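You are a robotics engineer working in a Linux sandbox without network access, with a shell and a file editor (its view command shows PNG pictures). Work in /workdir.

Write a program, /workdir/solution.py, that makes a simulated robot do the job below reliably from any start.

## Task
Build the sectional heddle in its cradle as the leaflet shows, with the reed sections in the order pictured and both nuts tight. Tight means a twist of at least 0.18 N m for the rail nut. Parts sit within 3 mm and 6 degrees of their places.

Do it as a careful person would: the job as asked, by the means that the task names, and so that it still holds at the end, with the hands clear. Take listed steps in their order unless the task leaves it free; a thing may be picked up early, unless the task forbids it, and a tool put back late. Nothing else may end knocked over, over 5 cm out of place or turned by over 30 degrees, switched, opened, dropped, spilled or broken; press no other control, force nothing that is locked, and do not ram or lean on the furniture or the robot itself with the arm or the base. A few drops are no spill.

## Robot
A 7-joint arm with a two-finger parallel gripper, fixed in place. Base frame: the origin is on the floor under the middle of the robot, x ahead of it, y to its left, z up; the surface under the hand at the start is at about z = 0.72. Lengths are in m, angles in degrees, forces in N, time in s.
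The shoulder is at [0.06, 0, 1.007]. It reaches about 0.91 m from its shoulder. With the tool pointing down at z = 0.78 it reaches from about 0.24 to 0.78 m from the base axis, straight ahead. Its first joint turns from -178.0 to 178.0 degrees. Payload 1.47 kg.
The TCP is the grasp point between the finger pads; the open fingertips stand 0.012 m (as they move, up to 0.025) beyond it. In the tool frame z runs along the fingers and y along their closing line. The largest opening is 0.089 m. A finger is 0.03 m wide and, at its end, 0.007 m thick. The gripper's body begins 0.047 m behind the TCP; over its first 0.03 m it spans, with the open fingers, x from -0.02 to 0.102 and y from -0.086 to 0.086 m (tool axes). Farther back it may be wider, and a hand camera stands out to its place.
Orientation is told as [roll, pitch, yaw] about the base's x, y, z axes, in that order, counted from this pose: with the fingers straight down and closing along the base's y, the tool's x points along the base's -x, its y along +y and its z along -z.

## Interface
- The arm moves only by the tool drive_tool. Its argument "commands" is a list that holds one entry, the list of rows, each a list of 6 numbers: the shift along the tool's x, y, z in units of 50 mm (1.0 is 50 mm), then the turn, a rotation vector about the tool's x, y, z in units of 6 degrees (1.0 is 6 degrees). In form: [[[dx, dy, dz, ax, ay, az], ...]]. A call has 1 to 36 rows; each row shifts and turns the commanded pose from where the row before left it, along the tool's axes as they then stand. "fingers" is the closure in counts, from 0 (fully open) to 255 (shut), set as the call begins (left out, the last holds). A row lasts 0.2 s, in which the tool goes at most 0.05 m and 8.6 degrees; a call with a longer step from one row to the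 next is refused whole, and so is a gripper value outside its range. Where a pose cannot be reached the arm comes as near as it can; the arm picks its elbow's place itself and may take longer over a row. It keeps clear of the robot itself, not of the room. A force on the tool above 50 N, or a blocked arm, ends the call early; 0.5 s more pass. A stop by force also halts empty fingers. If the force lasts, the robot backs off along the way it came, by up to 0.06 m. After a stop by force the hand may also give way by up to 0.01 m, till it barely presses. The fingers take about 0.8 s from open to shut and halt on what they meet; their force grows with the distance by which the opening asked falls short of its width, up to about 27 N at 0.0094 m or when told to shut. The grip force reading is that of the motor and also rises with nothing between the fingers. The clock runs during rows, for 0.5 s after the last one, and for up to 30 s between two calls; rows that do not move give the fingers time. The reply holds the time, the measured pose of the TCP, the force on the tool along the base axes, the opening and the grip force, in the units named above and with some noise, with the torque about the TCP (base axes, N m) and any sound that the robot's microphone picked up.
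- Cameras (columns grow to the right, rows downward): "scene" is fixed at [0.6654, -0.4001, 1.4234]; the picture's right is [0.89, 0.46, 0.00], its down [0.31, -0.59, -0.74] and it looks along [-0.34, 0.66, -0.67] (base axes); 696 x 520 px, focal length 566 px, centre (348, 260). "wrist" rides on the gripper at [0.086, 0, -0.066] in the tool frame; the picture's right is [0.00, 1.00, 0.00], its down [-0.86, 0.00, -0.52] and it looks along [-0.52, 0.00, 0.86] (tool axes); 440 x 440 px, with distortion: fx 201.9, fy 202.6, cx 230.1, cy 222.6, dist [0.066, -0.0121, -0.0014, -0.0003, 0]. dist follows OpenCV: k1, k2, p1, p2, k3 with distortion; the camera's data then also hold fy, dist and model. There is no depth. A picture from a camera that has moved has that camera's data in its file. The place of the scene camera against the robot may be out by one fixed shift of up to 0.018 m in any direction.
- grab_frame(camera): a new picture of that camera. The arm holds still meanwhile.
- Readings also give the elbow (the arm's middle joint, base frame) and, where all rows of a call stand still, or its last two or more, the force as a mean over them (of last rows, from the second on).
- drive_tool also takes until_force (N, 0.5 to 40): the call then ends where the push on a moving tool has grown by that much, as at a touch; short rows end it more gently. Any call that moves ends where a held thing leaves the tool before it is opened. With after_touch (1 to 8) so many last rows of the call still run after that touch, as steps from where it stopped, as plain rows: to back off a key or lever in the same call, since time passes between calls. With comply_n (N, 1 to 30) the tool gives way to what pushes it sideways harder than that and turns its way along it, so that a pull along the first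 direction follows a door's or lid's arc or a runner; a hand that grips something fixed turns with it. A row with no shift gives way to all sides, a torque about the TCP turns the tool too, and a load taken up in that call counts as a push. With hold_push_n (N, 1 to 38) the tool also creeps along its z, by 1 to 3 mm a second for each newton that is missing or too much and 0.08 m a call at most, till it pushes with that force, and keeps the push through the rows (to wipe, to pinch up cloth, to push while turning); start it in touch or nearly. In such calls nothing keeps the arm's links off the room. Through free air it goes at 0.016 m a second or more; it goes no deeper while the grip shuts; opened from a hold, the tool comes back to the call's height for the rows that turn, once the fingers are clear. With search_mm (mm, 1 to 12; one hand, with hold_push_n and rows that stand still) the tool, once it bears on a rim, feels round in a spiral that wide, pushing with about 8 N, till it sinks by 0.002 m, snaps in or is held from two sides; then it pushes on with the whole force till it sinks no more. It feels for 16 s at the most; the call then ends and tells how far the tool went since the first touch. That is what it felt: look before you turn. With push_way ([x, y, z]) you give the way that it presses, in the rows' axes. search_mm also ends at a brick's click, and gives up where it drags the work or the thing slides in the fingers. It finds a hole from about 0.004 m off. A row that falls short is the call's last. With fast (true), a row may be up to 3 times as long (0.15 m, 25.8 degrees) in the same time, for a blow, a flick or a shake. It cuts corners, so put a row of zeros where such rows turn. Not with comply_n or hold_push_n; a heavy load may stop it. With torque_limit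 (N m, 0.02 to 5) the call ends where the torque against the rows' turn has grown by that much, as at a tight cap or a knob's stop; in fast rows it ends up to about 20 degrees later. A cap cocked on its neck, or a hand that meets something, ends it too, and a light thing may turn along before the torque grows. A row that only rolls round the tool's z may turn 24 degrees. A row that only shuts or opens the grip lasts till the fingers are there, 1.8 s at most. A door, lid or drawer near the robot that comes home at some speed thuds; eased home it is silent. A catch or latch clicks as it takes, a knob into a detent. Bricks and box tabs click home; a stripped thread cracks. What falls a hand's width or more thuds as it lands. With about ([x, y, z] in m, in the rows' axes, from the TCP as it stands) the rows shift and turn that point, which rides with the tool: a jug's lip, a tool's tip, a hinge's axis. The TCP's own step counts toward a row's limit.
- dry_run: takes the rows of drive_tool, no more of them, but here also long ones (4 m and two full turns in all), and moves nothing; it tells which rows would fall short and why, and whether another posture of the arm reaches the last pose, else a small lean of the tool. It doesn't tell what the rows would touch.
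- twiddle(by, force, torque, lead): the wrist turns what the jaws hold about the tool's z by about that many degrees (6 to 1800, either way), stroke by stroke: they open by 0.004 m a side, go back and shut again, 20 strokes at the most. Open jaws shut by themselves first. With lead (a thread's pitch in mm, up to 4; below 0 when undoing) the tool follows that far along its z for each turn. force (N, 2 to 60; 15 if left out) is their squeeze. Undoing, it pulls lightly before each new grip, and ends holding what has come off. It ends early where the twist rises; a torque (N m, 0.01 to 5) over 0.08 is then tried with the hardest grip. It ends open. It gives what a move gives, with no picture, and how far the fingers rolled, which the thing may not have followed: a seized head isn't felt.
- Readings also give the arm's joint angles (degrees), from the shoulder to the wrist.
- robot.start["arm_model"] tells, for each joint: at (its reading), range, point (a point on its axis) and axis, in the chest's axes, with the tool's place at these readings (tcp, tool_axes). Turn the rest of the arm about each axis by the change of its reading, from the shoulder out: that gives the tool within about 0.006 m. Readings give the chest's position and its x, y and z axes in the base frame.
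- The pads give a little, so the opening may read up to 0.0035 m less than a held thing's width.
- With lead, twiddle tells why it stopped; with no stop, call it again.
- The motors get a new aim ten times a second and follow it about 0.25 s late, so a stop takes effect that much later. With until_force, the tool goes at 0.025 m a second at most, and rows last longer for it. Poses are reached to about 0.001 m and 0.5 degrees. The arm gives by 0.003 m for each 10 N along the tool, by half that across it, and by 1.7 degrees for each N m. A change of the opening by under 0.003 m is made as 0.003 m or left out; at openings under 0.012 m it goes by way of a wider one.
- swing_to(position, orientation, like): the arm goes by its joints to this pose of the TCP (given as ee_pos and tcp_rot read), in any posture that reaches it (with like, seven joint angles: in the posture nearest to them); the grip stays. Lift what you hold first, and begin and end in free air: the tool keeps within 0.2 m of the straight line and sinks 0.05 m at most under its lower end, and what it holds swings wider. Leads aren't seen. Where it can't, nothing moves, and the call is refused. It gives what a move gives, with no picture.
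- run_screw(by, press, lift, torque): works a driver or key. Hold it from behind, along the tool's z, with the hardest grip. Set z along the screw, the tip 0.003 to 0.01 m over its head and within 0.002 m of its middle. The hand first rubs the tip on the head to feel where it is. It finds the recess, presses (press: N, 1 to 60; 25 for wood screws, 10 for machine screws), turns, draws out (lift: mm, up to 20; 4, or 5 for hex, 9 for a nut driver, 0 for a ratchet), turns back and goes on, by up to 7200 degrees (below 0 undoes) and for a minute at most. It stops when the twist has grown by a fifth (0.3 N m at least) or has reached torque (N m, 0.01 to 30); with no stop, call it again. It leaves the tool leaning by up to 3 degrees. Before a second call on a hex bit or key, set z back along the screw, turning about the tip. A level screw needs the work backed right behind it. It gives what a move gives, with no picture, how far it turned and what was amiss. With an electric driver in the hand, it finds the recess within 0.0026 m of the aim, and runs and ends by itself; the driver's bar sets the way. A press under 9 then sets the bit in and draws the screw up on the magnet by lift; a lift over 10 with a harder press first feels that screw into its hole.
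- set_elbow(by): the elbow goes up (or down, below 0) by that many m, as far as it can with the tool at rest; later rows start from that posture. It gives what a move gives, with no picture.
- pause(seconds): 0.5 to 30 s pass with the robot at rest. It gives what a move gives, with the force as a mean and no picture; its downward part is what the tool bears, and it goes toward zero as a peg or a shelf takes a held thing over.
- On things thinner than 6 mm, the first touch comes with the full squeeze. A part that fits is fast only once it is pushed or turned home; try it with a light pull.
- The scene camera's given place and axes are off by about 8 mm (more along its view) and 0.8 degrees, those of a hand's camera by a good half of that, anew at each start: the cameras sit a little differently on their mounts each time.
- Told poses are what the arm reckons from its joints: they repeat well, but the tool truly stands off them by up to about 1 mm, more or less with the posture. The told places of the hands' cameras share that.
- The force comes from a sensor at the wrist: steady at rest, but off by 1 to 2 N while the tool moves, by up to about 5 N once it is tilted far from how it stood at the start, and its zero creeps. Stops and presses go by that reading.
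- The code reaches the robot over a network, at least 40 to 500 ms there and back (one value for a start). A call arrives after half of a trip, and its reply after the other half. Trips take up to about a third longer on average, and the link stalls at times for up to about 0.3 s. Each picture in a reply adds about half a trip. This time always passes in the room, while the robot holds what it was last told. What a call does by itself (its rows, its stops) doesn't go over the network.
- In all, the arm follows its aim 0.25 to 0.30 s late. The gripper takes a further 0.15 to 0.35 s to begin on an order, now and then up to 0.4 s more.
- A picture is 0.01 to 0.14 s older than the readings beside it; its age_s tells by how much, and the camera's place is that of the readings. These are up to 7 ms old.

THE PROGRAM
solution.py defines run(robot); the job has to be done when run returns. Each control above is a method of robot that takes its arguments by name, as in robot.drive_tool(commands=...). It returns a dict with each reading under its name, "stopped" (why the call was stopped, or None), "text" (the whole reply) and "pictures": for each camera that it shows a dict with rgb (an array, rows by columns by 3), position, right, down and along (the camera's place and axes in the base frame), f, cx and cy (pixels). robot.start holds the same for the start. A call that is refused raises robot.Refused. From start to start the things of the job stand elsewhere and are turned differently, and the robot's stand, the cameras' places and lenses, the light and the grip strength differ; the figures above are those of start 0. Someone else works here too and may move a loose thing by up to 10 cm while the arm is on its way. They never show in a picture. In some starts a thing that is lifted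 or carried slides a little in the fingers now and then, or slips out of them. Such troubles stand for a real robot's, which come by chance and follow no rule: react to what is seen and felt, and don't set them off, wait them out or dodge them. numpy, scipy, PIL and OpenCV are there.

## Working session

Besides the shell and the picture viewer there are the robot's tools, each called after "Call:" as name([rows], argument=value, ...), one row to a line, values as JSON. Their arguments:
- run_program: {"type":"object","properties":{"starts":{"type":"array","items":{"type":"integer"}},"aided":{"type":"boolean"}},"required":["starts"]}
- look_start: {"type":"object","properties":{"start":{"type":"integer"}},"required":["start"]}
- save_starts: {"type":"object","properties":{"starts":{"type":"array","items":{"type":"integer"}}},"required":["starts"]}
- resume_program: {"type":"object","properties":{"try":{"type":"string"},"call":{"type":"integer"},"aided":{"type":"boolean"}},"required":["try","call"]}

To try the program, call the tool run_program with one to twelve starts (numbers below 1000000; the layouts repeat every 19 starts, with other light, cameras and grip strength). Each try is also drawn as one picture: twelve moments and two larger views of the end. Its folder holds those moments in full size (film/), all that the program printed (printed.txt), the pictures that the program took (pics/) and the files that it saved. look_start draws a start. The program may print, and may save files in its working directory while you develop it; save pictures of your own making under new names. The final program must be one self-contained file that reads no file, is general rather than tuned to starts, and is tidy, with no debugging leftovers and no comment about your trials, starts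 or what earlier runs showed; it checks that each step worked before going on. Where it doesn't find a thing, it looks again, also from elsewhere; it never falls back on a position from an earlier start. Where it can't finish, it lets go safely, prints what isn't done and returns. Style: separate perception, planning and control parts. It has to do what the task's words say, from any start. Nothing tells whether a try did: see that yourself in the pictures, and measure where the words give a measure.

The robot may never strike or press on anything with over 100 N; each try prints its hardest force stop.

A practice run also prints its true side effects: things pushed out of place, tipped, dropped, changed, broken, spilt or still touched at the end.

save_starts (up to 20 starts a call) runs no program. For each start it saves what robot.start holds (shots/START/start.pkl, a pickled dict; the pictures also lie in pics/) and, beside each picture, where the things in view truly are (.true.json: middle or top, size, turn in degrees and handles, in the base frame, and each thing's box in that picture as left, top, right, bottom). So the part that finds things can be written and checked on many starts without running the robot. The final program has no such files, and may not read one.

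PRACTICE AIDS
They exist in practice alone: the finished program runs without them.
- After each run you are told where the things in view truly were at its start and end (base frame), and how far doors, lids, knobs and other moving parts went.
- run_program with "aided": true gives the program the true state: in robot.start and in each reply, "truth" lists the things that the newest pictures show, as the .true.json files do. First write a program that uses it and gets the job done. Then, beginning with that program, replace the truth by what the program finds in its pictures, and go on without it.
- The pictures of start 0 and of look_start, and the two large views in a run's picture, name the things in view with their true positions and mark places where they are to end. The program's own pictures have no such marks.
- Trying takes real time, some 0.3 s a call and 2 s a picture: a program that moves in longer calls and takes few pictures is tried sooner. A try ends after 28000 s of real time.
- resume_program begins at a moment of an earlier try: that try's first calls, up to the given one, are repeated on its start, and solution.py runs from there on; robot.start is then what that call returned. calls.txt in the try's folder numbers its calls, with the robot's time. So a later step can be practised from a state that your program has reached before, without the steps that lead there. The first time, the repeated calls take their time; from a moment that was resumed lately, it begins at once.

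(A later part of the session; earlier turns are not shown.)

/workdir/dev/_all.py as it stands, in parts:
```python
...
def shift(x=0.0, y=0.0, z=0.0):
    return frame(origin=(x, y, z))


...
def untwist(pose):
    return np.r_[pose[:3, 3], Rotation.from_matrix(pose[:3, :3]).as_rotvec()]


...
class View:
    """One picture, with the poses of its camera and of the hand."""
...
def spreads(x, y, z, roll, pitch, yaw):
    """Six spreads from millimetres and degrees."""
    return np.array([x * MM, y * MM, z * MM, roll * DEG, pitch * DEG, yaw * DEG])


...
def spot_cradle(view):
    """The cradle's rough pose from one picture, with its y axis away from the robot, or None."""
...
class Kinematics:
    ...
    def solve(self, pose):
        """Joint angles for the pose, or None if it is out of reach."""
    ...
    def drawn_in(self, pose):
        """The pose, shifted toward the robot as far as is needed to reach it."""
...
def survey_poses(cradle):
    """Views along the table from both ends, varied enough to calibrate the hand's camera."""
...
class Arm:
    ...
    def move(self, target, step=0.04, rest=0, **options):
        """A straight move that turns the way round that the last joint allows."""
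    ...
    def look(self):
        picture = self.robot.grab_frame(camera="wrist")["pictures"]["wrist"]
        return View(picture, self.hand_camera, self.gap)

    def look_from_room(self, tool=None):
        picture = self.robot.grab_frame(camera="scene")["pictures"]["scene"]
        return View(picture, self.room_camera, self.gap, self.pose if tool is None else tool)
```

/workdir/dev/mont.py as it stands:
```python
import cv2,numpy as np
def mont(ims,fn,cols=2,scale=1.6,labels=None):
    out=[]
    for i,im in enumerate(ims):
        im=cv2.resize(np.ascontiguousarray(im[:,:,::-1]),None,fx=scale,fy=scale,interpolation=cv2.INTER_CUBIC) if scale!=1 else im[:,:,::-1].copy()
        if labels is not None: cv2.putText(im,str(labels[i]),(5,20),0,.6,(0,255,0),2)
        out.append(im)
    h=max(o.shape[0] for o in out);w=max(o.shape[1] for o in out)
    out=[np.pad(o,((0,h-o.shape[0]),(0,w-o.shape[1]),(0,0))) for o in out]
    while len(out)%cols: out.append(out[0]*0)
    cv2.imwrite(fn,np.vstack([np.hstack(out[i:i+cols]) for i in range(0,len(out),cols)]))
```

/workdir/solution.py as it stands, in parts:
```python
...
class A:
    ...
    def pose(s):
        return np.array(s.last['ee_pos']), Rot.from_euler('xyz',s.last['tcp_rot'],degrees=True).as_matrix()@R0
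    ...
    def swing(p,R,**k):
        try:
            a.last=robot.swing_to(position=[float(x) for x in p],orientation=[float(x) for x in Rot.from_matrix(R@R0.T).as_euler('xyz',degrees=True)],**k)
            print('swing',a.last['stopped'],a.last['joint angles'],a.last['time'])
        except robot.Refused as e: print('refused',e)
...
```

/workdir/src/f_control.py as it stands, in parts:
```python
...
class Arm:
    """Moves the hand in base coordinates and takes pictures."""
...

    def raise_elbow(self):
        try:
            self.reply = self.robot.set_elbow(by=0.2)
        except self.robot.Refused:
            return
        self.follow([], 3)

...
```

```bash
cd /workdir; cat solution.py; cat dev/leaf.py dev/t_cradle.py; cat shots/0/pics/000_scene.true.json | head -c 5000; ls runs/006_start0 runs/006_start0/film; cat runs/006_start0/calls.txt | head -20
```

```text
import numpy as np, cv2, pickle, time
from scipy.spatial.transform import Rotation as Rot
R0=np.diag([-1.,1,-1])
def Rz(a): return Rot.from_euler('z',a,degrees=True).as_matrix()
def Ry(a): return Rot.from_euler('y',a,degrees=True).as_matrix()
def Rx(a): return Rot.from_euler('x',a,degrees=True).as_matrix()
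class A:
    def __init__(s,robot):
        s.r=robot; s.last=robot.start; s.log=[]
    def pose(s):
        return np.array(s.last['ee_pos']), Rot.from_euler('xyz',s.last['tcp_rot'],degrees=True).as_matrix()@R0
    def rows(s,p0,Ra,p1,Rb,step=.04):
        rv=Rot.from_matrix(Ra.T@Rb).as_rotvec()
        n=max(1,int(np.ceil(max(np.linalg.norm(p1-p0)/step,np.degrees(np.linalg.norm(rv))/8))))
        out=[];R=Ra
        for i in range(n):
            out.append(list(R.T@(p1-p0)/n/.05)+list(np.degrees(rv)/n/6))
            R=R@Rot.from_rotvec(rv/n).as_matrix()
        return [[float(x) for x in r] for r in out]
    def go(s,p,R,step=.04,**k):
        p0,Ra=s.pose()
        rows=s.rows(p0,Ra,np.array(p),R,step)
        t=time.time()
        for i in range(0,len(rows),36):
            s.last=s.r.drive_tool(commands=[rows[i:i+36]],**k)
        q,Q=s.pose()
        print('go err',((q-p)*1000).round(2),np.degrees(Rot.from_matrix(Q@R.T).as_rotvec()).round(2),s.last['stopped'],'F',s.last['wrist_force'],'gap',s.last['finger_gap'],'J',s.last['joint angles'],'t',s.last['time'],list(s.last.get('pictures',{})),round(time.time()-t,1))
        return s.last
    def pic(s,name,cam='wrist'):
        r=s.r.grab_frame(camera=cam); r["last"]={k:v for k,v in s.last.items() if k!="pictures"}
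        s.log.append((name,r)); return r
    def save(s,n='log.pkl'):
        pickle.dump(s.log,open(n,'wb'))
def run(robot):
    np.set_printoptions(precision=2,suppress=True,linewidth=200)
    a=A(robot)
    C=np.array([.417,.304,0]); Y=-45
    def P(u,v,z): return C+Rz(Y)@np.array([u,v,z])
    def O(yaw,tilt=0): return Rz(Y+yaw)@R0@Ry(tilt)
    def rows(r,**k):
        a.last=robot.drive_tool(commands=[r],**k); print('rows',a.last['stopped'],a.last['ee_pos'],a.last['wrist_force'],a.last['ft_torque'],a.last['finger_gap'],a.last['grip_force'])
    def swing(p,R,**k):
        try:
            a.last=robot.swing_to(position=[float(x) for x in p],orientation=[float(x) for x in Rot.from_matrix(R@R0.T).as_euler('xyz',degrees=True)],**k)
            print('swing',a.last['stopped'],a.last['joint angles'],a.last['time'])
        except robot.Refused as e: print('refused',e)
    s=robot.start['pictures']['scene'];c,r,d,al=s['position'],s['right'],s['down'],s['along']
    B=Rot.from_matrix(np.array([-d,-al,r]).T).as_matrix()
    like=[0,0,0,110,0,70,-100]
    def home(p,R):
        swing(p,R,like=[float(np.degrees(np.arctan2(p[1],p[0]-.06)))]+like[1:])
    Z=[[0]*6]
    # empty gripper
    swing(c+.45*al+.09*r,B); rows(Z*3); a.pic('g_side','scene')
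    rows(Z*5,fingers=255); a.pic('g_side_shut','scene')
    rows([[0,0,0,0,0,3.75]]*4+Z*3); a.pic('g_front_shut','scene')
    rows(Z*5,fingers=130); a.pic('g_front_half','scene')
    rows(Z*5,fingers=0); a.pic('g_front_open','scene')
    # reed
    home(P(.265,-.06,.98),O(0))
    a.go(P(.265,-.06,.836),O(0),fingers=170); a.pic('pre')
    rows(Z*5,fingers=255); a.pic('grip')
    rows([[0,0,-.2,0,0,0]]*3+Z); a.pic('lift')
    rows([[0,0,-.8,0,0,0]]*3+Z); a.pic('lift')
    swing(c+.17*al-.06*r,B); rows(Z*3); a.pic('reed_face','scene'); a.pic('w')
    rows([[0,0,0,0,0,3.75]]*4+Z*3); a.pic('reed_edge','scene')
    home(P(.265,-.06,.98),O(0))
    a.go(P(.265,-.06,.86),O(0)); rows(Z*3); a.pic('back')
    rows([[0,0,.1,0,0,0]]*6,until_force=4); a.pic('back')
    rows(Z*4,fingers=170); rows([[0,0,-.8,0,0,0]]*3)
    # rail
    a.go(P(-.002,-.134,.9),O(11),fingers=120)
    a.go(P(-.002,-.134,.749),O(11)); a.pic('pre')
    rows(Z*5,fingers=255); a.pic('grip')
    rows([[0,0,-.2,0,0,0]]*3+Z*3); a.pic('lift')
    rows([[0,0,-.8,0,0,0]]*6+Z)
    B2=Rot.from_matrix(np.array([r,-d,-al]).T).as_matrix()
    swing(c+.36*al,B2); rows(Z*3); a.pic('rail_under','scene')
    p,R=a.pose()
    a.go(c+.18*al+.12*r,R);rows(Z*3); a.pic('rail_under','scene')
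    a.go(c+.18*al+.12*r,R@Rx(25));rows(Z*3); a.pic('rail_under','scene')
    a.go(c+.36*al,R)
    home(P(-.002,-.134,1.02),O(11))
    a.go(P(-.002,-.134,.76),O(11)); a.pic('back')
    rows([[0,0,.1,0,0,0]]*6,until_force=4)
    rows(Z*4,fingers=120); rows([[0,0,-.8,0,0,0]]*5)
    # nut
    a.go(P(.385,-.012,.95),O(0),fingers=120)
    a.go(P(.385,-.09,.95),O(-90),fingers=120)
    a.go(P(.385,-.012,.9),O(-180),fingers=120)
    # post
    a.go(P(.369,.03,.805),O(-180)); a.pic('pre')
    rows(Z*5,fingers=255); a.pic('grip')
    rows([[0,0,-.8,0,0,0]]*5+Z); a.pic('lift')
    B3=Rot.from_matrix(np.array([r,-d,-al]).T).as_matrix()
    swing(c+.2*al,B3); rows(Z*3); a.pic('post_under','scene')
    like[-1]=80
    home(P(.369,.1,1.0),O(-180))
    a.go(P(.369,.1,.815),O(-180))
    rows([[0,0,.1,0,0,0]]*6,until_force=4)
    rows(Z*4,fingers=120); rows([[0,0,-.8,0,0,0]]*2)
    a.go(P(.385,-.012,.88),O(-180),fingers=120)
    a.go(P(.385,-.012,.747),O(-180)); a.pic('pre')
    rows(Z*5,fingers=255); a.pic('grip')
    rows([[0,0,-.8,0,0,0]]*6+Z); a.pic('lift')
    swing(c+.13*al,B3); rows(Z*3); a.pic('nut_under','scene')
    a.save()
from lib import *
L=pickle.load(open('runs/004_start0/log.pkl','rb'))
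cam=Camera(True);cam.error=twist(spreads(2.7,-1.41,10.89,-.13,.21,.33))
V=[View(r['pictures']['wrist'],cam,r['last']['finger_gap']) for n,r in L if 'wrist' in r['pictures']]
C=upright(.417,.304,.72,-45*DEG)
sift=cv2.SIFT_create(contrastThreshold=.02);bf=cv2.BFMatcher()
F=[sift.detectAndCompute(cv2.cvtColor(v.rgb,cv2.COLOR_RGB2GRAY),v.open_area()) for v in V]
X=[]
for i,j in itertools.combinations(range(len(V)),2):
    for m,r in bf.knnMatch(F[i][1],F[j][1],k=2):
        if m.distance<.7*r.distance:
            a=V[i].pose[:3,:3]@V[i].rays(np.array([F[i][0][m.queryIdx].pt])-.25)[0];b=V[j].pose[:3,:3]@V[j].rays(np.array([F[j][0][m.trainIdx].pt])-.25)[0]
            if a@b>.98: continue
            t,res,_,_=np.linalg.lstsq(np.c_[a,-b],V[j].pose[:3,3]-V[i].pose[:3,3],rcond=None)
            if res[0]<1e-6 and t.min()>0: X.append(moved(inv(C),V[i].pose[:3,3]+t[0]*a))
X=np.array(X)*1000;X=X[(abs(X[:,0])<210)&(X[:,1]>140)&(X[:,1]<400)&(X[:,2]>10)]
x=least_squares(lambda x:X[:,1]-x[0]-x[1]*X[:,0]-x[2]*X[:,2],[150,0,.5],loss='cauchy').x
print(len(X),x,np.degrees(np.arctan(x[1:])))
T=C@shift(0,x[0]/1000,0)@turn('z',np.arctan(x[1]))@turn('x',np.pi/2-np.arctan(x[2]))
A,B=np.meshgrid(np.arange(-240,240,.75),np.arange(350,-20,-.75))
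ims=[]
for i in (14,15,0,16):
    im=sample(V[i].rgb,V[i].project(moved(T,np.dstack([A,B,0*A])/1000)))
    for g in range(-200,240,50): im[::4,int((g+240)/.75)]=(0,255,0);cv2.putText(im,str(g),(int((g+240)/.75),10),0,.4,(255,0,255))
    for g in range(0,350,50): im[int((350-g)/.75),::4]=(0,255,0);cv2.putText(im,str(g),(0,int((350-g)/.75)),0,.4,(255,0,255))
    ims.append(im)
mont(ims,'v/b.png',2,1)
from lib import *
class Fake: pass
for i in range(19):
    d=pickle.load(open(f'shots/{i}/start.pkl','rb'));r=Fake();r.start=d;arm=Arm(r)
    v=View(d['pictures']['scene'],arm.room_camera,arm.gap,arm.pose)
    t=time.time()
    table = TableMap([v], shift(0.2, 0, TABLE_HEIGHT), (0.65, 0.85), cell=3 * MM)
    c=[(round(float(s),2),bool(looks_like_cradle(p,[v]))) for s,p in table.search(CRADLE,count=6)]
    p=spot_cradle(v)
    T=truth(i);ps=[t['centre'][:2] for t in T if t['name']=='end post'];yaw=[t['yaw'] for t in T if 'reed' in t['name']][0]
    C=upright(*np.mean(ps,0),.72,yaw*DEG)@shift(0,-.0295)
    S=survey_poses(p)
    print(i,pv(inv(C)@p),c,round(time.time()-t,1),[round(distance(q,arm.kinematics.drawn_in(q))*100) for q in S],[int(arm.kinematics.solve(arm.kinematics.drawn_in(q))[6]/DEG) for q in S])
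{"time_s": 0.0, "things": [{"name": "studded rail", "centre": [0.453, 0.405, 0.789], "size": [0.34, 0.026, 0.139], "yaw": -41.0, "tilt": 0, "foot_top_z": [0.72, 0.859], "box": [399, 151, 504, 321]}, {"name": "blue reed section", "centre": [0.24, 0.502, 0.775], "size": [0.044, 0.008, 0.104], "yaw": -45.0, "tilt": 0, "foot_top_z": [0.723, 0.827], "box": [359, 150, 371, 199]}, {"name": "white reed section", "centre": [0.668, 0.181, 0.775], "size": [0.044, 0.008, 0.104], "yaw": -45.0, "tilt": 0, "foot_top_z": [0.723, 0.827], "box": [521, 330, 556, 395]}, {"name": "yellow reed section", "centre": [0.134, 0.396, 0.775], "size": [0.044, 0.008, 0.104], "yaw": -45.0, "tilt": 0, "foot_top_z": [0.723, 0.827], "box": [287, 162, 299, 212]}, {"name": "yellow reed section", "centre": [0.562, 0.074, 0.775], "size": [0.044, 0.008, 0.104], "yaw": -45.0, "tilt": 0, "foot_top_z": [0.723, 0.827], "box": [427, 356, 453, 423]}, {"name": "white reed section", "centre": [0.293, 0.555, 0.775], "size": [0.044, 0.008, 0.104], "yaw": -45.0, "tilt": 0, "foot_top_z": [0.723, 0.827], "box": [393, 145, 406, 193]}, {"name": "blue reed section", "centre": [0.509, 0.021, 0.775], "size": [0.044, 0.008, 0.104], "yaw": -45.0, "tilt": 0, "foot_top_z": [0.723, 0.827], "box": [377, 370, 397, 438]}, {"name": "end post", "centre": [0.177, 0.587, 0.759], "size": [0.018, 0.018, 0.078], "yaw": -45.0, "tilt": 0, "foot_top_z": [0.72, 0.798], "box": [352, 140, 360, 175]}, {"name": "end post", "centre": [0.7, 0.064, 0.759], "size": [0.018, 0.018, 0.078], "yaw": -45.0, "tilt": 0, "foot_top_z": [0.72, 0.798], "box": [524, 426, 552, 471]}, {"name": "grooved rail", "centre": [0.32, 0.211, 0.731], "size": [0.34, 0.026, 0.022], "yaw": 146.0, "tilt": 0, "foot_top_z": [0.72, 0.742], "box": [283, 233, 390, 372]}, {"name": "rail nut",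 "centre": [0.105, 0.529, 0.726], "size": [0.026, 0.026, 0.012], "yaw": -154.0, "tilt": 0, "foot_top_z": [0.72, 0.732], "box": [309, 170, 321, 179]}, {"name": "rail nut", "centre": [0.681, 0.023, 0.726], "size": [0.026, 0.026, 0.012], "yaw": -113.0, "tilt": 0, "foot_top_z": [0.72, 0.732], "box": [498, 471, 520, 493]}, {"name": "red reed section", "centre": [0.187, 0.449, 0.775], "size": [0.044, 0.008, 0.104], "yaw": -45.0, "tilt": 0, "foot_top_z": [0.723, 0.827], "box": [324, 156, 335, 205]}, {"name": "heddle cradle", "centre": [0.417, 0.304, 0.73], "size": [0.364, 0.07, 0.021], "yaw": -45.0, "tilt": 0, "foot_top_z": [0.72, 0.741], "box": [354, 214, 469, 366]}]}runs/006_start0:
calls.txt
film
film.png
log.pkl
pics
printed.txt
solution.py

runs/006_start0/film:
00_0s.png
01_5s.png
02_14s.png
03_22s.png
04_36s.png
05_48s.png
06_62s.png
07_70s.png
08_88s.png
09_100s.png
10_122s.png
11_124s.png
1 3.7 s swing_to
2 5.1 s drive_tool
3 5.4 s grab_frame
4 8.3 s drive_tool
5 8.5 s grab_frame
6 10.8 s drive_tool
7 11.1 s grab_frame
8 13.8 s drive_tool
9 14.0 s grab_frame
10 16.5 s drive_tool
11 16.8 s grab_frame
12 20.2 s swing_to
13 21.8 s drive_tool
14 22.1 s grab_frame
15 24.6 s drive_tool
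16 24.8 s grab_frame
17 26.5 s drive_tool
18 26.8 s grab_frame
19 28.5 s drive_tool
20 28.7 s grab_frame
```

View /workdir/start0/pics/000_scene.png

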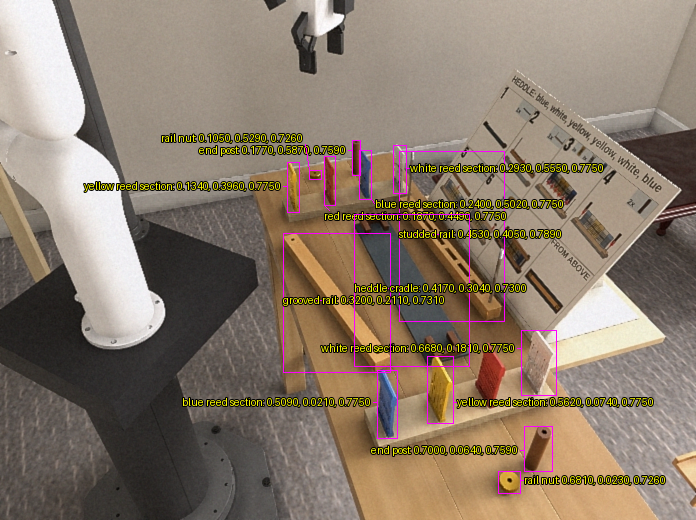

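```bash
cd /workdir; cat > dev/build.py <<'EOF'
import sys,glob
src=''.join(open(f).read() for f in sorted(glob.glob('/workdir/src/*.py')))
src=src.rstrip()+'\n'
for extra in sys.argv[1:]:
    src+='\n\n'+open(f'/workdir/dev/x_{extra}.py').read()
compile(src,'s','exec')
open('/workdir/solution.py','w').write(src)
print(len(src.splitlines()),'lines')
EOF
cat > dev/x_rec.py <<'EOF'
import pickle as _pk, time as _time, traceback as _tb
np.set_printoptions(precision=2,suppress=True,linewidth=220)
class _Rec:
    def __init__(s,robot):
        s._r=robot; s.start=robot.start; s.Refused=robot.Refused; s.log=[('start',{},robot.start)]
    def __getattr__(s,name):
        f=getattr(s._r,name)
        def call(**k):
            try: r=f(**k)
            except s.Refused as e:
                s.log.append((name,k,str(e))); print('   REFUSED',name,e); raise
            s.log.append((name,k,r))
            if r.get('stopped'): print('   [%d] %s stopped: %s F=%s'%(len(s.log)-1,name,r['stopped'],r.get('wrist_force')))
            return r
        return call
_run=run
def run(robot):
    rec=_Rec(robot); globals()['REC']=rec
    t=_time.process_time()
    try: _run(rec)
    except Exception: print(_tb.format_exc())
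    print('cpu',_time.process_time()-t,'calls',len(rec.log))
    _pk.dump(rec.log,open('log.pkl','wb'))
EOF
cat > dev/x_survey.py <<'EOF'
def run(robot):
    arm=Arm(robot)
    v=View(robot.start['pictures']['scene'],arm.room_camera,arm.gap,arm.pose)
    cradle=spot_cradle(v)
    P=[arm.kinematics.drawn_in(p) for p in survey_poses(cradle)]
    print(arm.pose[:3,3])
    up=arm.aim.copy();up[:3,3]=P[0][:3,3];up[2,3]=max(arm.aim[2,3],P[0][2,3])
    for p in P:
        arm.move(p,rest=5); arm.look()
        print(np.round(untwist(inv(p)@arm.pose)/spreads(1,1,1,1,1,1),2),arm.reply['joint angles'],arm.reply['time'])
    arm.look_from_room()
EOF
python3 dev/build.py survey rec
python3 - <<'EOF'
import pickle
for i in range(19):
    d=pickle.load(open(f'/workdir/shots/{i}/start.pkl','rb'));print(i,d['ee_pos'],d['tcp_rot'],d['joint angles'],d['finger_gap'])
EOF
```

```text
818 lines
0 [0.1663, 0.4704, 1.0235] [0.0, 0.0, 0.1] [75.6, 0.8, 1.6, 106.7, 0.0, 72.6, -102.8] 0.0888
1 [0.0765, 0.4692, 0.9573] [0.0, 0.0, 0.1] [87.0, 0.6, 1.0, 117.9, 0.0, 61.5, -92.1] 0.0888
2 [0.4061, 0.3469, 1.0329] [0.0, 0.0, 0.1] [43.6, 2.1, 1.4, 103.6, 0.0, 74.3, -135.0] 0.0887
3 [0.4496, -0.1107, 1.0385] [0.0, 0.0, 0.0] [-99.7, -43.8, 61.2, 117.4, 37.4, 87.9, 131.3] 0.0889
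4 [0.3477, 0.3675, 0.9954] [0.0, 0.0, 0.0] [50.3, -1.5, 1.6, 113.9, 0.1, 67.6, -128.1] 0.0888
5 [0.2267, 0.3347, 1.0312] [0.0, -0.1, 0.0] [63.1, -20.3, 0.3, 126.7, 0.0, 73.6, -116.6] 0.0889
6 [0.4736, -0.2468, 0.9573] [0.0, 0.0, 0.0] [-35.8, 2.9, 5.0, 115.3, -0.3, 61.9, 149.4] 0.0888
7 [0.3677, 0.1357, 0.9946] [0.0, -0.1, 0.2] [62.3, -32.9, -32.0, 137.6, -17.7, 71.9, -140.0] 0.0888
8 [0.4565, 0.2771, 0.9693] [0.0, 0.0, 0.0] [26.5, 2.7, 8.6, 113.4, -0.4, 63.9, -144.7] 0.0888
9 [-0.0042, 0.4106, 1.043] [0.0, 0.0, 0.0] [98.1, -12.3, 0.7, 117.4, 0.1, 74.9, -81.3] 0.0889
10 [-0.0303, 0.4189, 0.9952] [0.0, 0.0, 0.0] [101.1, -8.8, 1.0, 121.8, 0.2, 67.0, -78.0] 0.0888
11 [-0.0203, 0.5074, 1.0143] [-0.1, -0.1, 0.0] [98.2, 7.1, 0.9, 100.6, -0.2, 72.4, -80.9] 0.0888
12 [0.4012, 0.0534, 1.0441] [0.0, 0.0, 0.0] [81.5, -49.6, -49.3, 126.6, -35.3, 90.7, -135.9] 0.0888
13 [0.4061, 0.0861, 1.0604] [0.0, 0.0, 0.0] [85.7, -45.1, -49.2, 122.5, -32.4, 90.6, -134.0] 0.0889
14 [0.2264, 0.4486, 1.0564] [0.0, -0.1, 0.3] [68.0, -0.2, 1.7, 102.5, -0.1, 77.7, -110.7] 0.0888
15 [0.3499, 0.1498, 1.0407] [0.0, 0.0, 0.0] [63.5, -34.8, -27.6, 132.1, -15.5, 79.8, -136.9] 0.0889
16 [0.06, 0.3668, 0.9932] [0.0, -0.1, 0.0] [90.0, -20.9, 0.0, 133.4, -0.1, 67.5, -89.9] 0.0888
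17 [0.4418, 0.1381, 0.9867] [0.0, 0.0, 0.0] [95.3, -34.3, -63.0, 125.4, -31.4, 74.3, -133.7] 0.0887
18 [-0.0845, 0.3715, 0.9704] [0.0, 0.0, 0.1] [109.6, -13.5, 1.5, 130.6, 0.4, 62.9, -69.2] 0.0889
```

```bash
cd /workdir; python3 - <<'EOF'
s=open('src/f_control.py').read()
s=s.replace('''    def raise_elbow(self):''','''    def swing(self, target):
        """Goes to a pose in free air and arrives with the elbow up."""
        joints = self.kinematics.solve(target)
        angles = Rotation.from_matrix(target[:3, :3] @ TOOL_DOWN[:3, :3].T).as_euler("xyz", degrees=True)
        try:
            if joints is not None:
                self.reply = self.robot.swing_to(position=target[:3, 3].tolist(), orientation=angles.tolist(),
                                                 like=(joints / DEG).tolist())
                self.aim = self.pose
        except self.robot.Refused:
            pass
        self.move(target, rest=1)

    def raise_elbow(self):''')
open('src/f_control.py','w').write(s)
EOF
cat > dev/x_survey.py <<'EOF'
def run(robot):
    arm=Arm(robot)
    v=View(robot.start['pictures']['scene'],arm.room_camera,arm.gap,arm.pose)
    cradle=spot_cradle(v)
    P=[arm.kinematics.drawn_in(p) for p in survey_poses(cradle)]
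    arm.move(shift(z=1.1-arm.aim[2,3])@arm.aim)
    arm.swing(arm.kinematics.drawn_in(shift(z=1.08-P[0][2,3])@P[0]))
    print(arm.reply['joint angles'],arm.reply['time'])
    for p in P:
        arm.move(p,rest=5); v=arm.look()
        print(np.round(untwist(inv(p)@arm.pose)/spreads(1,1,1,1,1,1),2),np.round(untwist(inv(p)@v.tool)/spreads(1,1,1,1,1,1),2),arm.reply['joint angles'],arm.reply['time'])
    arm.look_from_room()
EOF
python3 dev/build.py survey rec
```

```text
832 lines
```

Call:
run_program(starts=[1,3,12,18])

```text
start 1: the program ran to its end; ended at 57 s after 28 calls; force stops 0; side effects: none; picture: runs/007_start1/film.png
truly, at the start (base frame, m): studded rail middle [0.429, 0.56, 0.789], turned -39.0 degrees; blue reed section middle [0.205, 0.679, 0.775], turned -45.0 degrees; white reed section middle [0.633, 0.357, 0.775], turned -45.0 degrees; yellow reed section middle [0.099, 0.573, 0.775], turned -45.0 degrees; yellow reed section middle [0.527, 0.251, 0.775], turned -45.0 degrees; white reed section middle [0.258, 0.732, 0.775], turned -45.0 degrees; blue reed section middle [0.474, 0.198, 0.775], turned -45.0 degrees; end post middle [0.141, 0.764, 0.759], turned -45.0 degrees; end post middle [0.665, 0.241, 0.759], turned -45.0 degrees; grooved rail middle [0.324, 0.368, 0.731], turned 118.0 degrees; rail nut middle [0.055, 0.694, 0.726], turned -110.0 degrees; rail nut middle [0.589, 0.099, 0.726], turned -149.0 degrees; red reed section middle [0.152, 0.626, 0.775], turned -45.0 degrees; heddle cradle middle [0.382, 0.481, 0.73], turned -45.0 degrees
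truly, at the end (base frame, m): studded rail middle [0.429, 0.56, 0.789], turned -39.0 degrees; blue reed section middle [0.205, 0.679, 0.775], turned -45.0 degrees; white reed section middle [0.633, 0.357, 0.775], turned -45.0 degrees; yellow reed section middle [0.099, 0.573, 0.775], turned -45.0 degrees; yellow reed section middle [0.527, 0.251, 0.775], turned -45.0 degrees; white reed section middle [0.258, 0.732, 0.775], turned -45.0 degrees; blue reed section middle [0.474, 0.198, 0.775], turned -45.0 degrees; end post middle [0.141, 0.764, 0.759], turned -45.0 degrees; end post middle [0.665, 0.241, 0.759], turned -45.0 degrees; grooved rail middle [0.324, 0.368, 0.731], turned 118.0 degrees; rail nut middle [0.055, 0.694, 0.726], turned -110.0 degrees; rail nut middle [0.589, 0.099, 0.726], turned -149.0 degrees; heddle cradle middle [0.382, 0.481, 0.73], turned -45.0 degrees; red reed section middle [0.152, 0.626, 0.775], turned -45.0 degrees; sectional heddle leaflet middle [0.554, 0.653, 0.853], turned -45.0 degrees; red reed section middle [0.58, 0.304, 0.775], turned -45.0 degrees
[78.9, 37.4, 0.8, 48.8, 12.2, 85.7, -57.1] 6.9
[-0.84 -0.34 -0.12 -0.17 -0.2  -0.1 ] [ 0.44 -0.21 -0.26 -0.24 -0.15 -0.18] [80.6, 34.8, -0.6, 79.0, 14.8, 58.5, -63.3] 10.4
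[-0.48 -0.87  0.37 -0.17 -0.1   0.09] [ 0.58 -0.43 -0.42 -0.32 -0.06  0.07] [82.1, 49.1, -11.0, 56.5, -7.8, 83.4, -60.6] 14.3
[-0.66 -0.29 -0.56  0.07 -0.2  -0.19] [ 0.62  0.08 -0.48 -0.06 -0.19 -0.22] [56.3, 9.3, -9.1, 118.6, 26.3, 54.9, -105.1] 18.3
[-1.02 -0.51 -0.6  -0.3  -0.1  -0.1 ] [ 0.59 -0.17 -0.83 -0.37 -0.09 -0.12] [49.9, 25.4, -19.2, 94.1, 9.2, 61.7, -108.3] 22.4
[-0.95  0.92 -1.    0.    0.1  -0.1 ] [-0.12  0.13 -0.81 -0.04  0.26 -0.16] [47.4, 19.4, -20.8, 101.1, 7.8, 60.8, -22.8] 30.5
[ 0.86  0.96 -0.7   0.1  -0.   -0.  ] [ 0.8   0.66 -0.76  0.22  0.04  0.02] [44.0, 19.0, -16.8, 103.3, -10.9, 54.1, 78.0] 39.1
[ 0.63  0.54 -0.63 -0.    0.   -0.  ] [ 0.51  0.64 -0.76  0.11  0.08 -0.04] [35.7, 30.6, -3.7, 86.8, 20.8, 68.5, 67.4] 43.0
[ 0.84  0.31 -0.01  0.    0.1  -0.  ] [ 0.54  0.04 -0.41  0.11  0.2   0.03] [69.9, 15.5, -2.8, 109.0, -20.1, 64.3, 120.9] 47.1
[ 0.22  0.79 -0.    0.3   0.2   0.2 ] [0.2  0.58 0.15 0.35 0.23 0.22] [71.9, 39.3, 5.4, 70.7, -3.9, 69.9, 121.3] 51.1
[-0.56  0.4   0.2   0.    0.1  -0.  ] [ 0.15 -0.35  0.23 -0.03  0.22 -0.05] [49.7, 25.1, 19.7, 93.0, -9.3, 63.3, 25.4] 56.4
cpu 1.614606664 calls 29

start 3: the program ran to its end; ended at 60 s after 32 calls; force stops 0; side effects: none; picture: runs/007_start3/film.png
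truly, at the start (base frame, m): studded rail middle [0.539, 0.079, 0.789], turned -87.0 degrees; blue reed section middle [0.475, 0.385, 0.775], turned -90.0 degrees; white reed section middle [0.55, -0.145, 0.775], turned -90.0 degrees; yellow reed section middle [0.325, 0.385, 0.775], turned -90.0 degrees; yellow reed section middle [0.4, -0.145, 0.775], turned -90.0 degrees; white reed section middle [0.55, 0.385, 0.775], turned -90.0 degrees; blue reed section middle [0.325, -0.145, 0.775], turned -90.0 degrees; end post middle [0.49, 0.49, 0.759], turned -90.0 degrees; end post middle [0.49, -0.25, 0.759], turned -90.0 degrees; grooved rail middle [0.36, 0.074, 0.731], turned -96.0 degrees; rail nut middle [0.579, 0.464, 0.726], turned -127.0 degrees; rail nut middle [0.389, -0.227, 0.726], turned 135.0 degrees; red reed section middle [0.475, -0.145, 0.775], turned -90.0 degrees; heddle cradle middle [0.46, 0.12, 0.73], turned -90.0 degrees; sectional heddle leaflet middle [0.704, 0.12, 0.853], turned -90.0 degrees
truly, at the end (base frame, m): studded rail middle [0.539, 0.079, 0.789], turned -87.0 degrees; blue reed section middle [0.475, 0.385, 0.775], turned -90.0 degrees; white reed section middle [0.55, -0.145, 0.775], turned -90.0 degrees; yellow reed section middle [0.325, 0.385, 0.775], turned -90.0 degrees; yellow reed section middle [0.4, -0.145, 0.775], turned -90.0 degrees; white reed section middle [0.55, 0.385, 0.775], turned -90.0 degrees; blue reed section middle [0.325, -0.145, 0.775], turned -90.0 degrees; end post middle [0.49, 0.49, 0.759], turned -90.0 degrees; end post middle [0.49, -0.25, 0.759], turned -90.0 degrees; grooved rail middle [0.36, 0.074, 0.731], turned -96.0 degrees; rail nut middle [0.579, 0.464, 0.726], turned -127.0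 degrees; rail nut middle [0.389, -0.227, 0.726], turned 135.0 degrees; red reed section middle [0.4, 0.385, 0.775], turned -90.0 degrees; heddle cradle middle [0.46, 0.12, 0.73], turned -90.0 degrees; sectional heddle leaflet middle [0.704, 0.12, 0.853], turned -90.0 degrees; red reed section middle [0.475, -0.145, 0.775], turned -90.0 degrees
[43.0, 8.0, 6.2, 92.4, 9.7, 68.7, -44.2] 8.5
[-0.84  1.11 -0.74 -0.02 -0.    0.06] [-1.45  0.97 -1.13  0.05  0.07  0.02] [46.7, 13.3, 3.0, 111.8, 13.1, 44.2, -49.6] 11.8
[-0.53  0.15  0.28 -0.08 -0.1   0.06] [-0.99 -0.21  0.73 -0.12 -0.    0.07] [46.8, 20.6, -4.3, 100.6, -12.5, 71.4, -42.5] 15.4
[-0.31  0.59 -0.97 -0.19 -0.3  -0.04] [-0.52 -0.16 -1.4  -0.13 -0.26 -0.08] [21.5, -25.8, -10.8, 155.2, 19.9, 47.9, -92.2] 21.8
[-0.81  0.35 -1.7   0.1  -0.2  -0.04] [-1.29  0.   -1.64  0.15 -0.16 -0.06] [7.6, -10.2, -18.7, 136.9, -4.4, 52.9, -98.8] 25.6
[ 0.65  0.73 -1.8   0.1  -0.   -0.24] [ 0.74  1.57 -1.68  0.12  0.08 -0.23] [-6.0, -16.3, -12.6, 141.2, -4.2, 54.8, -16.5] 30.6
[ 1.21  0.33 -1.33  0.04 -0.   -0.14] [ 2.69  0.52 -1.33  0.11  0.01 -0.17] [-25.5, -15.8, 5.6, 143.1, -16.8, 48.4, 80.0] 36.0
[ 0.21 -0.44 -1.65  0.06  0.5  -0.13] [ 1.71  0.19 -2.28  0.05  0.49 -0.12] [-15.9, -3.6, 3.5, 132.7, 20.9, 56.7, 64.5] 39.6
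[ 0.88 -0.48 -0.    0.01  0.2   0.24] [ 2.09 -0.09 -0.15 -0.03  0.21  0.21] [-4.8, -12.9, 40.5, 138.8, -9.4, 62.8, 128.9] 45.8
[ 1.09 -0.54 -0.   -0.    0.3   0.06] [ 2.48 -0.21 -0.1   0.    0.33  0.01] [13.9, 16.3, 31.8, 108.7, -10.3, 57.9, 139.8] 52.1
[ 0.57  0.41 -0.6   0.1   0.    0.06] [ 0.69  1.5  -0.96  0.1   0.02  0.02] [0.4, -3.5, 32.3, 128.2, 2.4, 54.7, 30.8] 59.5
cpu 1.588121241 calls 33

start 12: the program ran to its end; ended at 70 s after 34 calls; force stops 0; side effects: none; picture: runs/007_start12/film.png
truly, at the start (base frame, m): studded rail middle [0.542, -0.012, 0.789], turned -94.0 degrees; blue reed section middle [0.475, 0.235, 0.775], turned -90.0 degrees; white reed section middle [0.55, -0.295, 0.775], turned -90.0 degrees; yellow reed section middle [0.325, 0.235, 0.775], turned -90.0 degrees; yellow reed section middle [0.4, -0.295, 0.775], turned -90.0 degrees; white reed section middle [0.55, 0.235, 0.775], turned -90.0 degrees; blue reed section middle [0.325, -0.295, 0.775], turned -90.0 degrees; end post middle [0.49, 0.34, 0.759], turned -90.0 degrees; end post middle [0.49, -0.4, 0.759], turned -90.0 degrees; grooved rail middle [0.373, -0.069, 0.731], turned -91.0 degrees; rail nut middle [0.306, 0.141, 0.726], turned 170.0 degrees; rail nut middle [0.321, -0.386, 0.726], turned -120.0 degrees; red reed section middle [0.4, 0.235, 0.775], turned -90.0 degrees; heddle cradle middle [0.46, -0.03, 0.73], turned -90.0 degrees; sectional heddle leaflet middle [0.704, -0.03, 0.853], turned -90.0 degrees; red reed section middle [0.475, -0.295, 0.775], turned -90.0 degrees
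truly, at the end (base frame, m): studded rail middle [0.542, -0.012, 0.789], turned -94.0 degrees; blue reed section middle [0.475, 0.235, 0.775], turned -90.0 degrees; white reed section middle [0.55, -0.295, 0.775], turned -90.0 degrees; yellow reed section middle [0.325, 0.235, 0.775], turned -90.0 degrees; yellow reed section middle [0.4, -0.295, 0.775], turned -90.0 degrees; white reed section middle [0.55, 0.235, 0.775], turned -90.0 degrees; blue reed section middle [0.325, -0.295, 0.775], turned -90.0 degrees; end post middle [0.49, 0.34, 0.759], turned -90.0 degrees; end post middle [0.49, -0.4, 0.759], turned -90.0 degrees; grooved rail middle [0.373, -0.069, 0.731], turned -91.0 degrees; rail nut middle [0.306, 0.141, 0.726], turned 170.0 degrees; rail nut middle [0.321, -0.386, 0.726], turned -120.0 degrees; red reed section middle [0.4, 0.235, 0.775], turned -90.0 degrees; heddle cradle middle [0.46, -0.03, 0.73], turned -90.0 degrees; sectional heddle leaflet middle [0.704, -0.03, 0.853], turned -90.0 degrees; red reed section middle [0.475, -0.295, 0.775], turned -90.0 degrees
[32.9, -7.9, -0.4, 109.9, 13.2, 70.2, -61.6] 7.3
[-0.36  1.02 -0.61 -0.27 -0.    0.25] [ 0.86  1.44 -0.62 -0.27 -0.03  0.23] [33.0, -1.1, 0.6, 129.0, 17.6, 44.9, -68.5] 10.8
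[-1.06  0.45 -0.39 -0.19 -0.    0.34] [ 0.31  0.93 -1.   -0.18 -0.03  0.36] [29.8, 8.5, -3.4, 117.8, -17.8, 62.8, -54.3] 15.0
[-0.69  0.1   0.07 -0.39  0.   -0.04] [ 0.7   0.57  0.35 -0.43 -0.04 -0.  ] [15.0, -18.8, -31.5, 146.1, 11.8, 55.6, -112.3] 22.2
[-0.8  -1.25 -0.7  -0.3  -0.1   0.36] [ 0.67 -0.88 -0.87 -0.29 -0.12  0.35] [7.9, 6.8, -38.5, 120.2, 5.3, 54.2, -123.8] 29.6
[-0.84  0.41  0.3  -0.2   0.3   0.06] [ 0.22 -0.4  -0.04 -0.19  0.31  0.12] [7.6, 3.7, -44.4, 122.0, 3.2, 55.1, -39.1] 38.0
[0.01 1.13 0.   0.26 0.1  0.15] [-0.2   0.82 -0.29  0.19  0.14  0.22] [8.3, 4.0, -45.7, 125.0, -13.0, 43.5, 61.3] 47.0
[ 0.7   0.87 -0.75  0.39 -0.1  -0.04] [ 0.39  0.27 -0.4   0.4  -0.03  0.02] [3.3, 14.5, -36.0, 112.7, 25.8, 67.8, 44.5] 54.0
[ 0.08  0.01  0.13  0.31 -0.1   0.24] [-0.19 -0.31  0.18  0.25  0.    0.26] [18.4, -18.1, -6.4, 147.6, -25.9, 57.2, 117.5] 58.4
[ 0.5  -0.74  0.1   0.5   0.1   0.26] [ 0.07 -1.43  0.22  0.54  0.15  0.34] [26.4, 2.2, -0.2, 124.4, -0.4, 53.0, 116.2] 62.8
[ 0.17  0.2  -0.2  -0.    0.6   0.36] [ 1.35 -0.75 -0.54 -0.08  0.58  0.4 ] [21.4, -9.5, -9.1, 135.3, -2.1, 53.6, 13.4] 68.5
cpu 1.6277310790000001 calls 35

start 18: the program ran to its end; ended at 57 s after 26 calls; force stops 0; side effects: none; picture: runs/007_start18/film.png
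truly, at the start (base frame, m): studded rail middle [0.328, 0.534, 0.789], turned -45.0 degrees; blue reed section middle [0.099, 0.644, 0.775], turned -45.0 degrees; white reed section middle [0.527, 0.322, 0.775], turned -45.0 degrees; yellow reed section middle [-0.007, 0.537, 0.775], turned -45.0 degrees; yellow reed section middle [0.421, 0.216, 0.775], turned -45.0 degrees; white reed section middle [0.152, 0.697, 0.775], turned -45.0 degrees; blue reed section middle [0.368, 0.163, 0.775], turned -45.0 degrees; end post middle [0.035, 0.728, 0.759], turned -45.0 degrees; end post middle [0.559, 0.205, 0.759], turned -45.0 degrees; grooved rail middle [0.169, 0.374, 0.731], turned 125.0 degrees; rail nut middle [0.087, 0.561, 0.726], turned 42.0 degrees; rail nut middle [0.492, 0.065, 0.726], turned 175.0 degrees; red reed section middle [0.046, 0.59, 0.775], turned -45.0 degrees; heddle cradle middle [0.276, 0.446, 0.73], turned -45.0 degrees
truly, at the end (base frame, m): studded rail middle [0.328, 0.534, 0.789], turned -45.0 degrees; blue reed section middle [0.099, 0.644, 0.775], turned -45.0 degrees; white reed section middle [0.527, 0.322, 0.775], turned -45.0 degrees; yellow reed section middle [-0.007, 0.537, 0.775], turned -45.0 degrees; yellow reed section middle [0.421, 0.216, 0.775], turned -45.0 degrees; white reed section middle [0.152, 0.697, 0.775], turned -45.0 degrees; blue reed section middle [0.368, 0.163, 0.775], turned -45.0 degrees; end post middle [0.035, 0.728, 0.759], turned -45.0 degrees; end post middle [0.559, 0.205, 0.759], turned -45.0 degrees; grooved rail middle [0.169, 0.374, 0.731], turned 125.0 degrees; rail nut middle [0.087, 0.561, 0.726], turned 42.0 degrees; rail nut middle [0.492, 0.065, 0.726], turned 175.0 degrees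; red reed section middle [0.046, 0.59, 0.775], turned -45.0 degrees; heddle cradle middle [0.276, 0.446, 0.73], turned -45.0 degrees; sectional heddle leaflet middle [0.438, 0.623, 0.853], turned -45.0 degrees; red reed section middle [0.474, 0.269, 0.775], turned -45.0 degrees
[88.1, 29.8, 2.4, 61.6, 9.7, 78.1, -44.9] 7.0
[ 0.45 -1.11  0.22  0.21  0.1   0.35] [ 0.12 -1.41 -0.02  0.25  0.13  0.36] [86.7, 30.8, 4.7, 86.3, 10.2, 52.6, -48.8] 10.6
[ 1.24 -1.14  1.07  0.38  0.3   0.25] [ 0.75 -1.7   1.17  0.4   0.31  0.25] [89.5, 40.8, -6.5, 69.4, -9.1, 81.8, -47.5] 14.7
[ 0.41 -1.97  1.53  0.08  0.2   0.06] [ 0.08 -2.45  0.83  0.07  0.22  0.04] [68.8, -6.9, -9.0, 139.0, 26.3, 45.4, -92.5] 18.9
[-0.12 -3.    1.6   0.2   0.1   0.16] [-0.5  -3.64  1.26  0.23  0.11  0.12] [56.0, 3.8, -16.2, 122.7, 1.3, 53.9, -95.0] 23.1
[-2.95 -0.47  0.9   0.   -0.1   0.06] [-2.75  0.49  0.67  0.02 -0.09  0.1 ] [50.9, -3.8, -16.3, 129.3, -1.3, 54.5, -8.6] 28.7
[-1.05  3.21  0.75 -0.22  0.1   0.06] [ 0.41  3.58  1.02 -0.23  0.14  0.08] [41.9, -3.1, -7.5, 130.1, -19.5, 52.3, 92.3] 34.5
[-0.12  3.16  1.09 -0.08 -0.    0.06] [ 1.01  3.46  0.63 -0.1   0.01  0.1 ] [41.9, 9.0, -3.0, 118.5, 22.3, 56.4, 71.8] 38.5
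[-0.69  1.91  0.6  -0.29  0.   -0.04] [ 0.57  2.31  0.57 -0.26  0.01 -0.08] [65.6, 7.9, 14.9, 118.7, -19.4, 67.4, 136.0] 42.8
[-0.55  1.32  0.7  -0.2  -0.1   0.06] [ 0.81  1.62  0.43 -0.19 -0.04  0.03] [73.9, 33.1, 15.1, 81.9, -8.7, 66.2, 136.1] 47.0
[-1.71 -1.23  0.7   0.3  -0.3   0.46] [-1.69 -0.28  0.61  0.35 -0.25  0.42] [50.7, 16.2, 28.7, 106.8, -8.4, 59.2, 39.0] 55.5
cpu 1.575043578 calls 27
```

```bash
cd /workdir; cat >> dev/lib.py <<'EOF'
class Fake: pass
def load(run):
    L=pickle.load(open(f'/workdir/runs/{run}/log.pkl','rb'));r=Fake();r.start=L[0][2];arm=Arm(r);V={}
    for i,(n,k,rep) in enumerate(L):
        if isinstance(rep,str): continue
        if n=='grab_frame':
            c=k['camera'];V[i]=View(rep['pictures'][c],arm.hand_camera if c=='wrist' else arm.room_camera,arm.gap,arm.pose)
        elif 'ee_pos' in rep: arm.reply=rep
    return arm,L,V
EOF
python3 - <<'EOF'
import sys;sys.path.insert(0,'/workdir/dev')
from lib import *
arm,L,V=load('007_start18')
mont([v.rgb for v in V.values() if v.camera.on_hand],'v/a.png',4,1)
for n,k,r in L:
    if n=='set_elbow': print(r['text'][:300])
EOF
```

```text
time: 53.8
ee_pos: [0.1809, 0.5185, 0.9193]
tcp_rot: [-0.3, -0.3, -136.3]
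wrist_force: [-0.1, 0.1, 0.0]
ft_torque: [-0.01, -0.01, -0.01]
finger_gap: 0.0889
grip_force: 0.1
joint angles: [50.7, 16.2, 28.7, 106.8, -8.4, 59.2, 39.0]
elbow: [0.12, 0.1131, 1.276]
out of reach, approached as far as the ar
```

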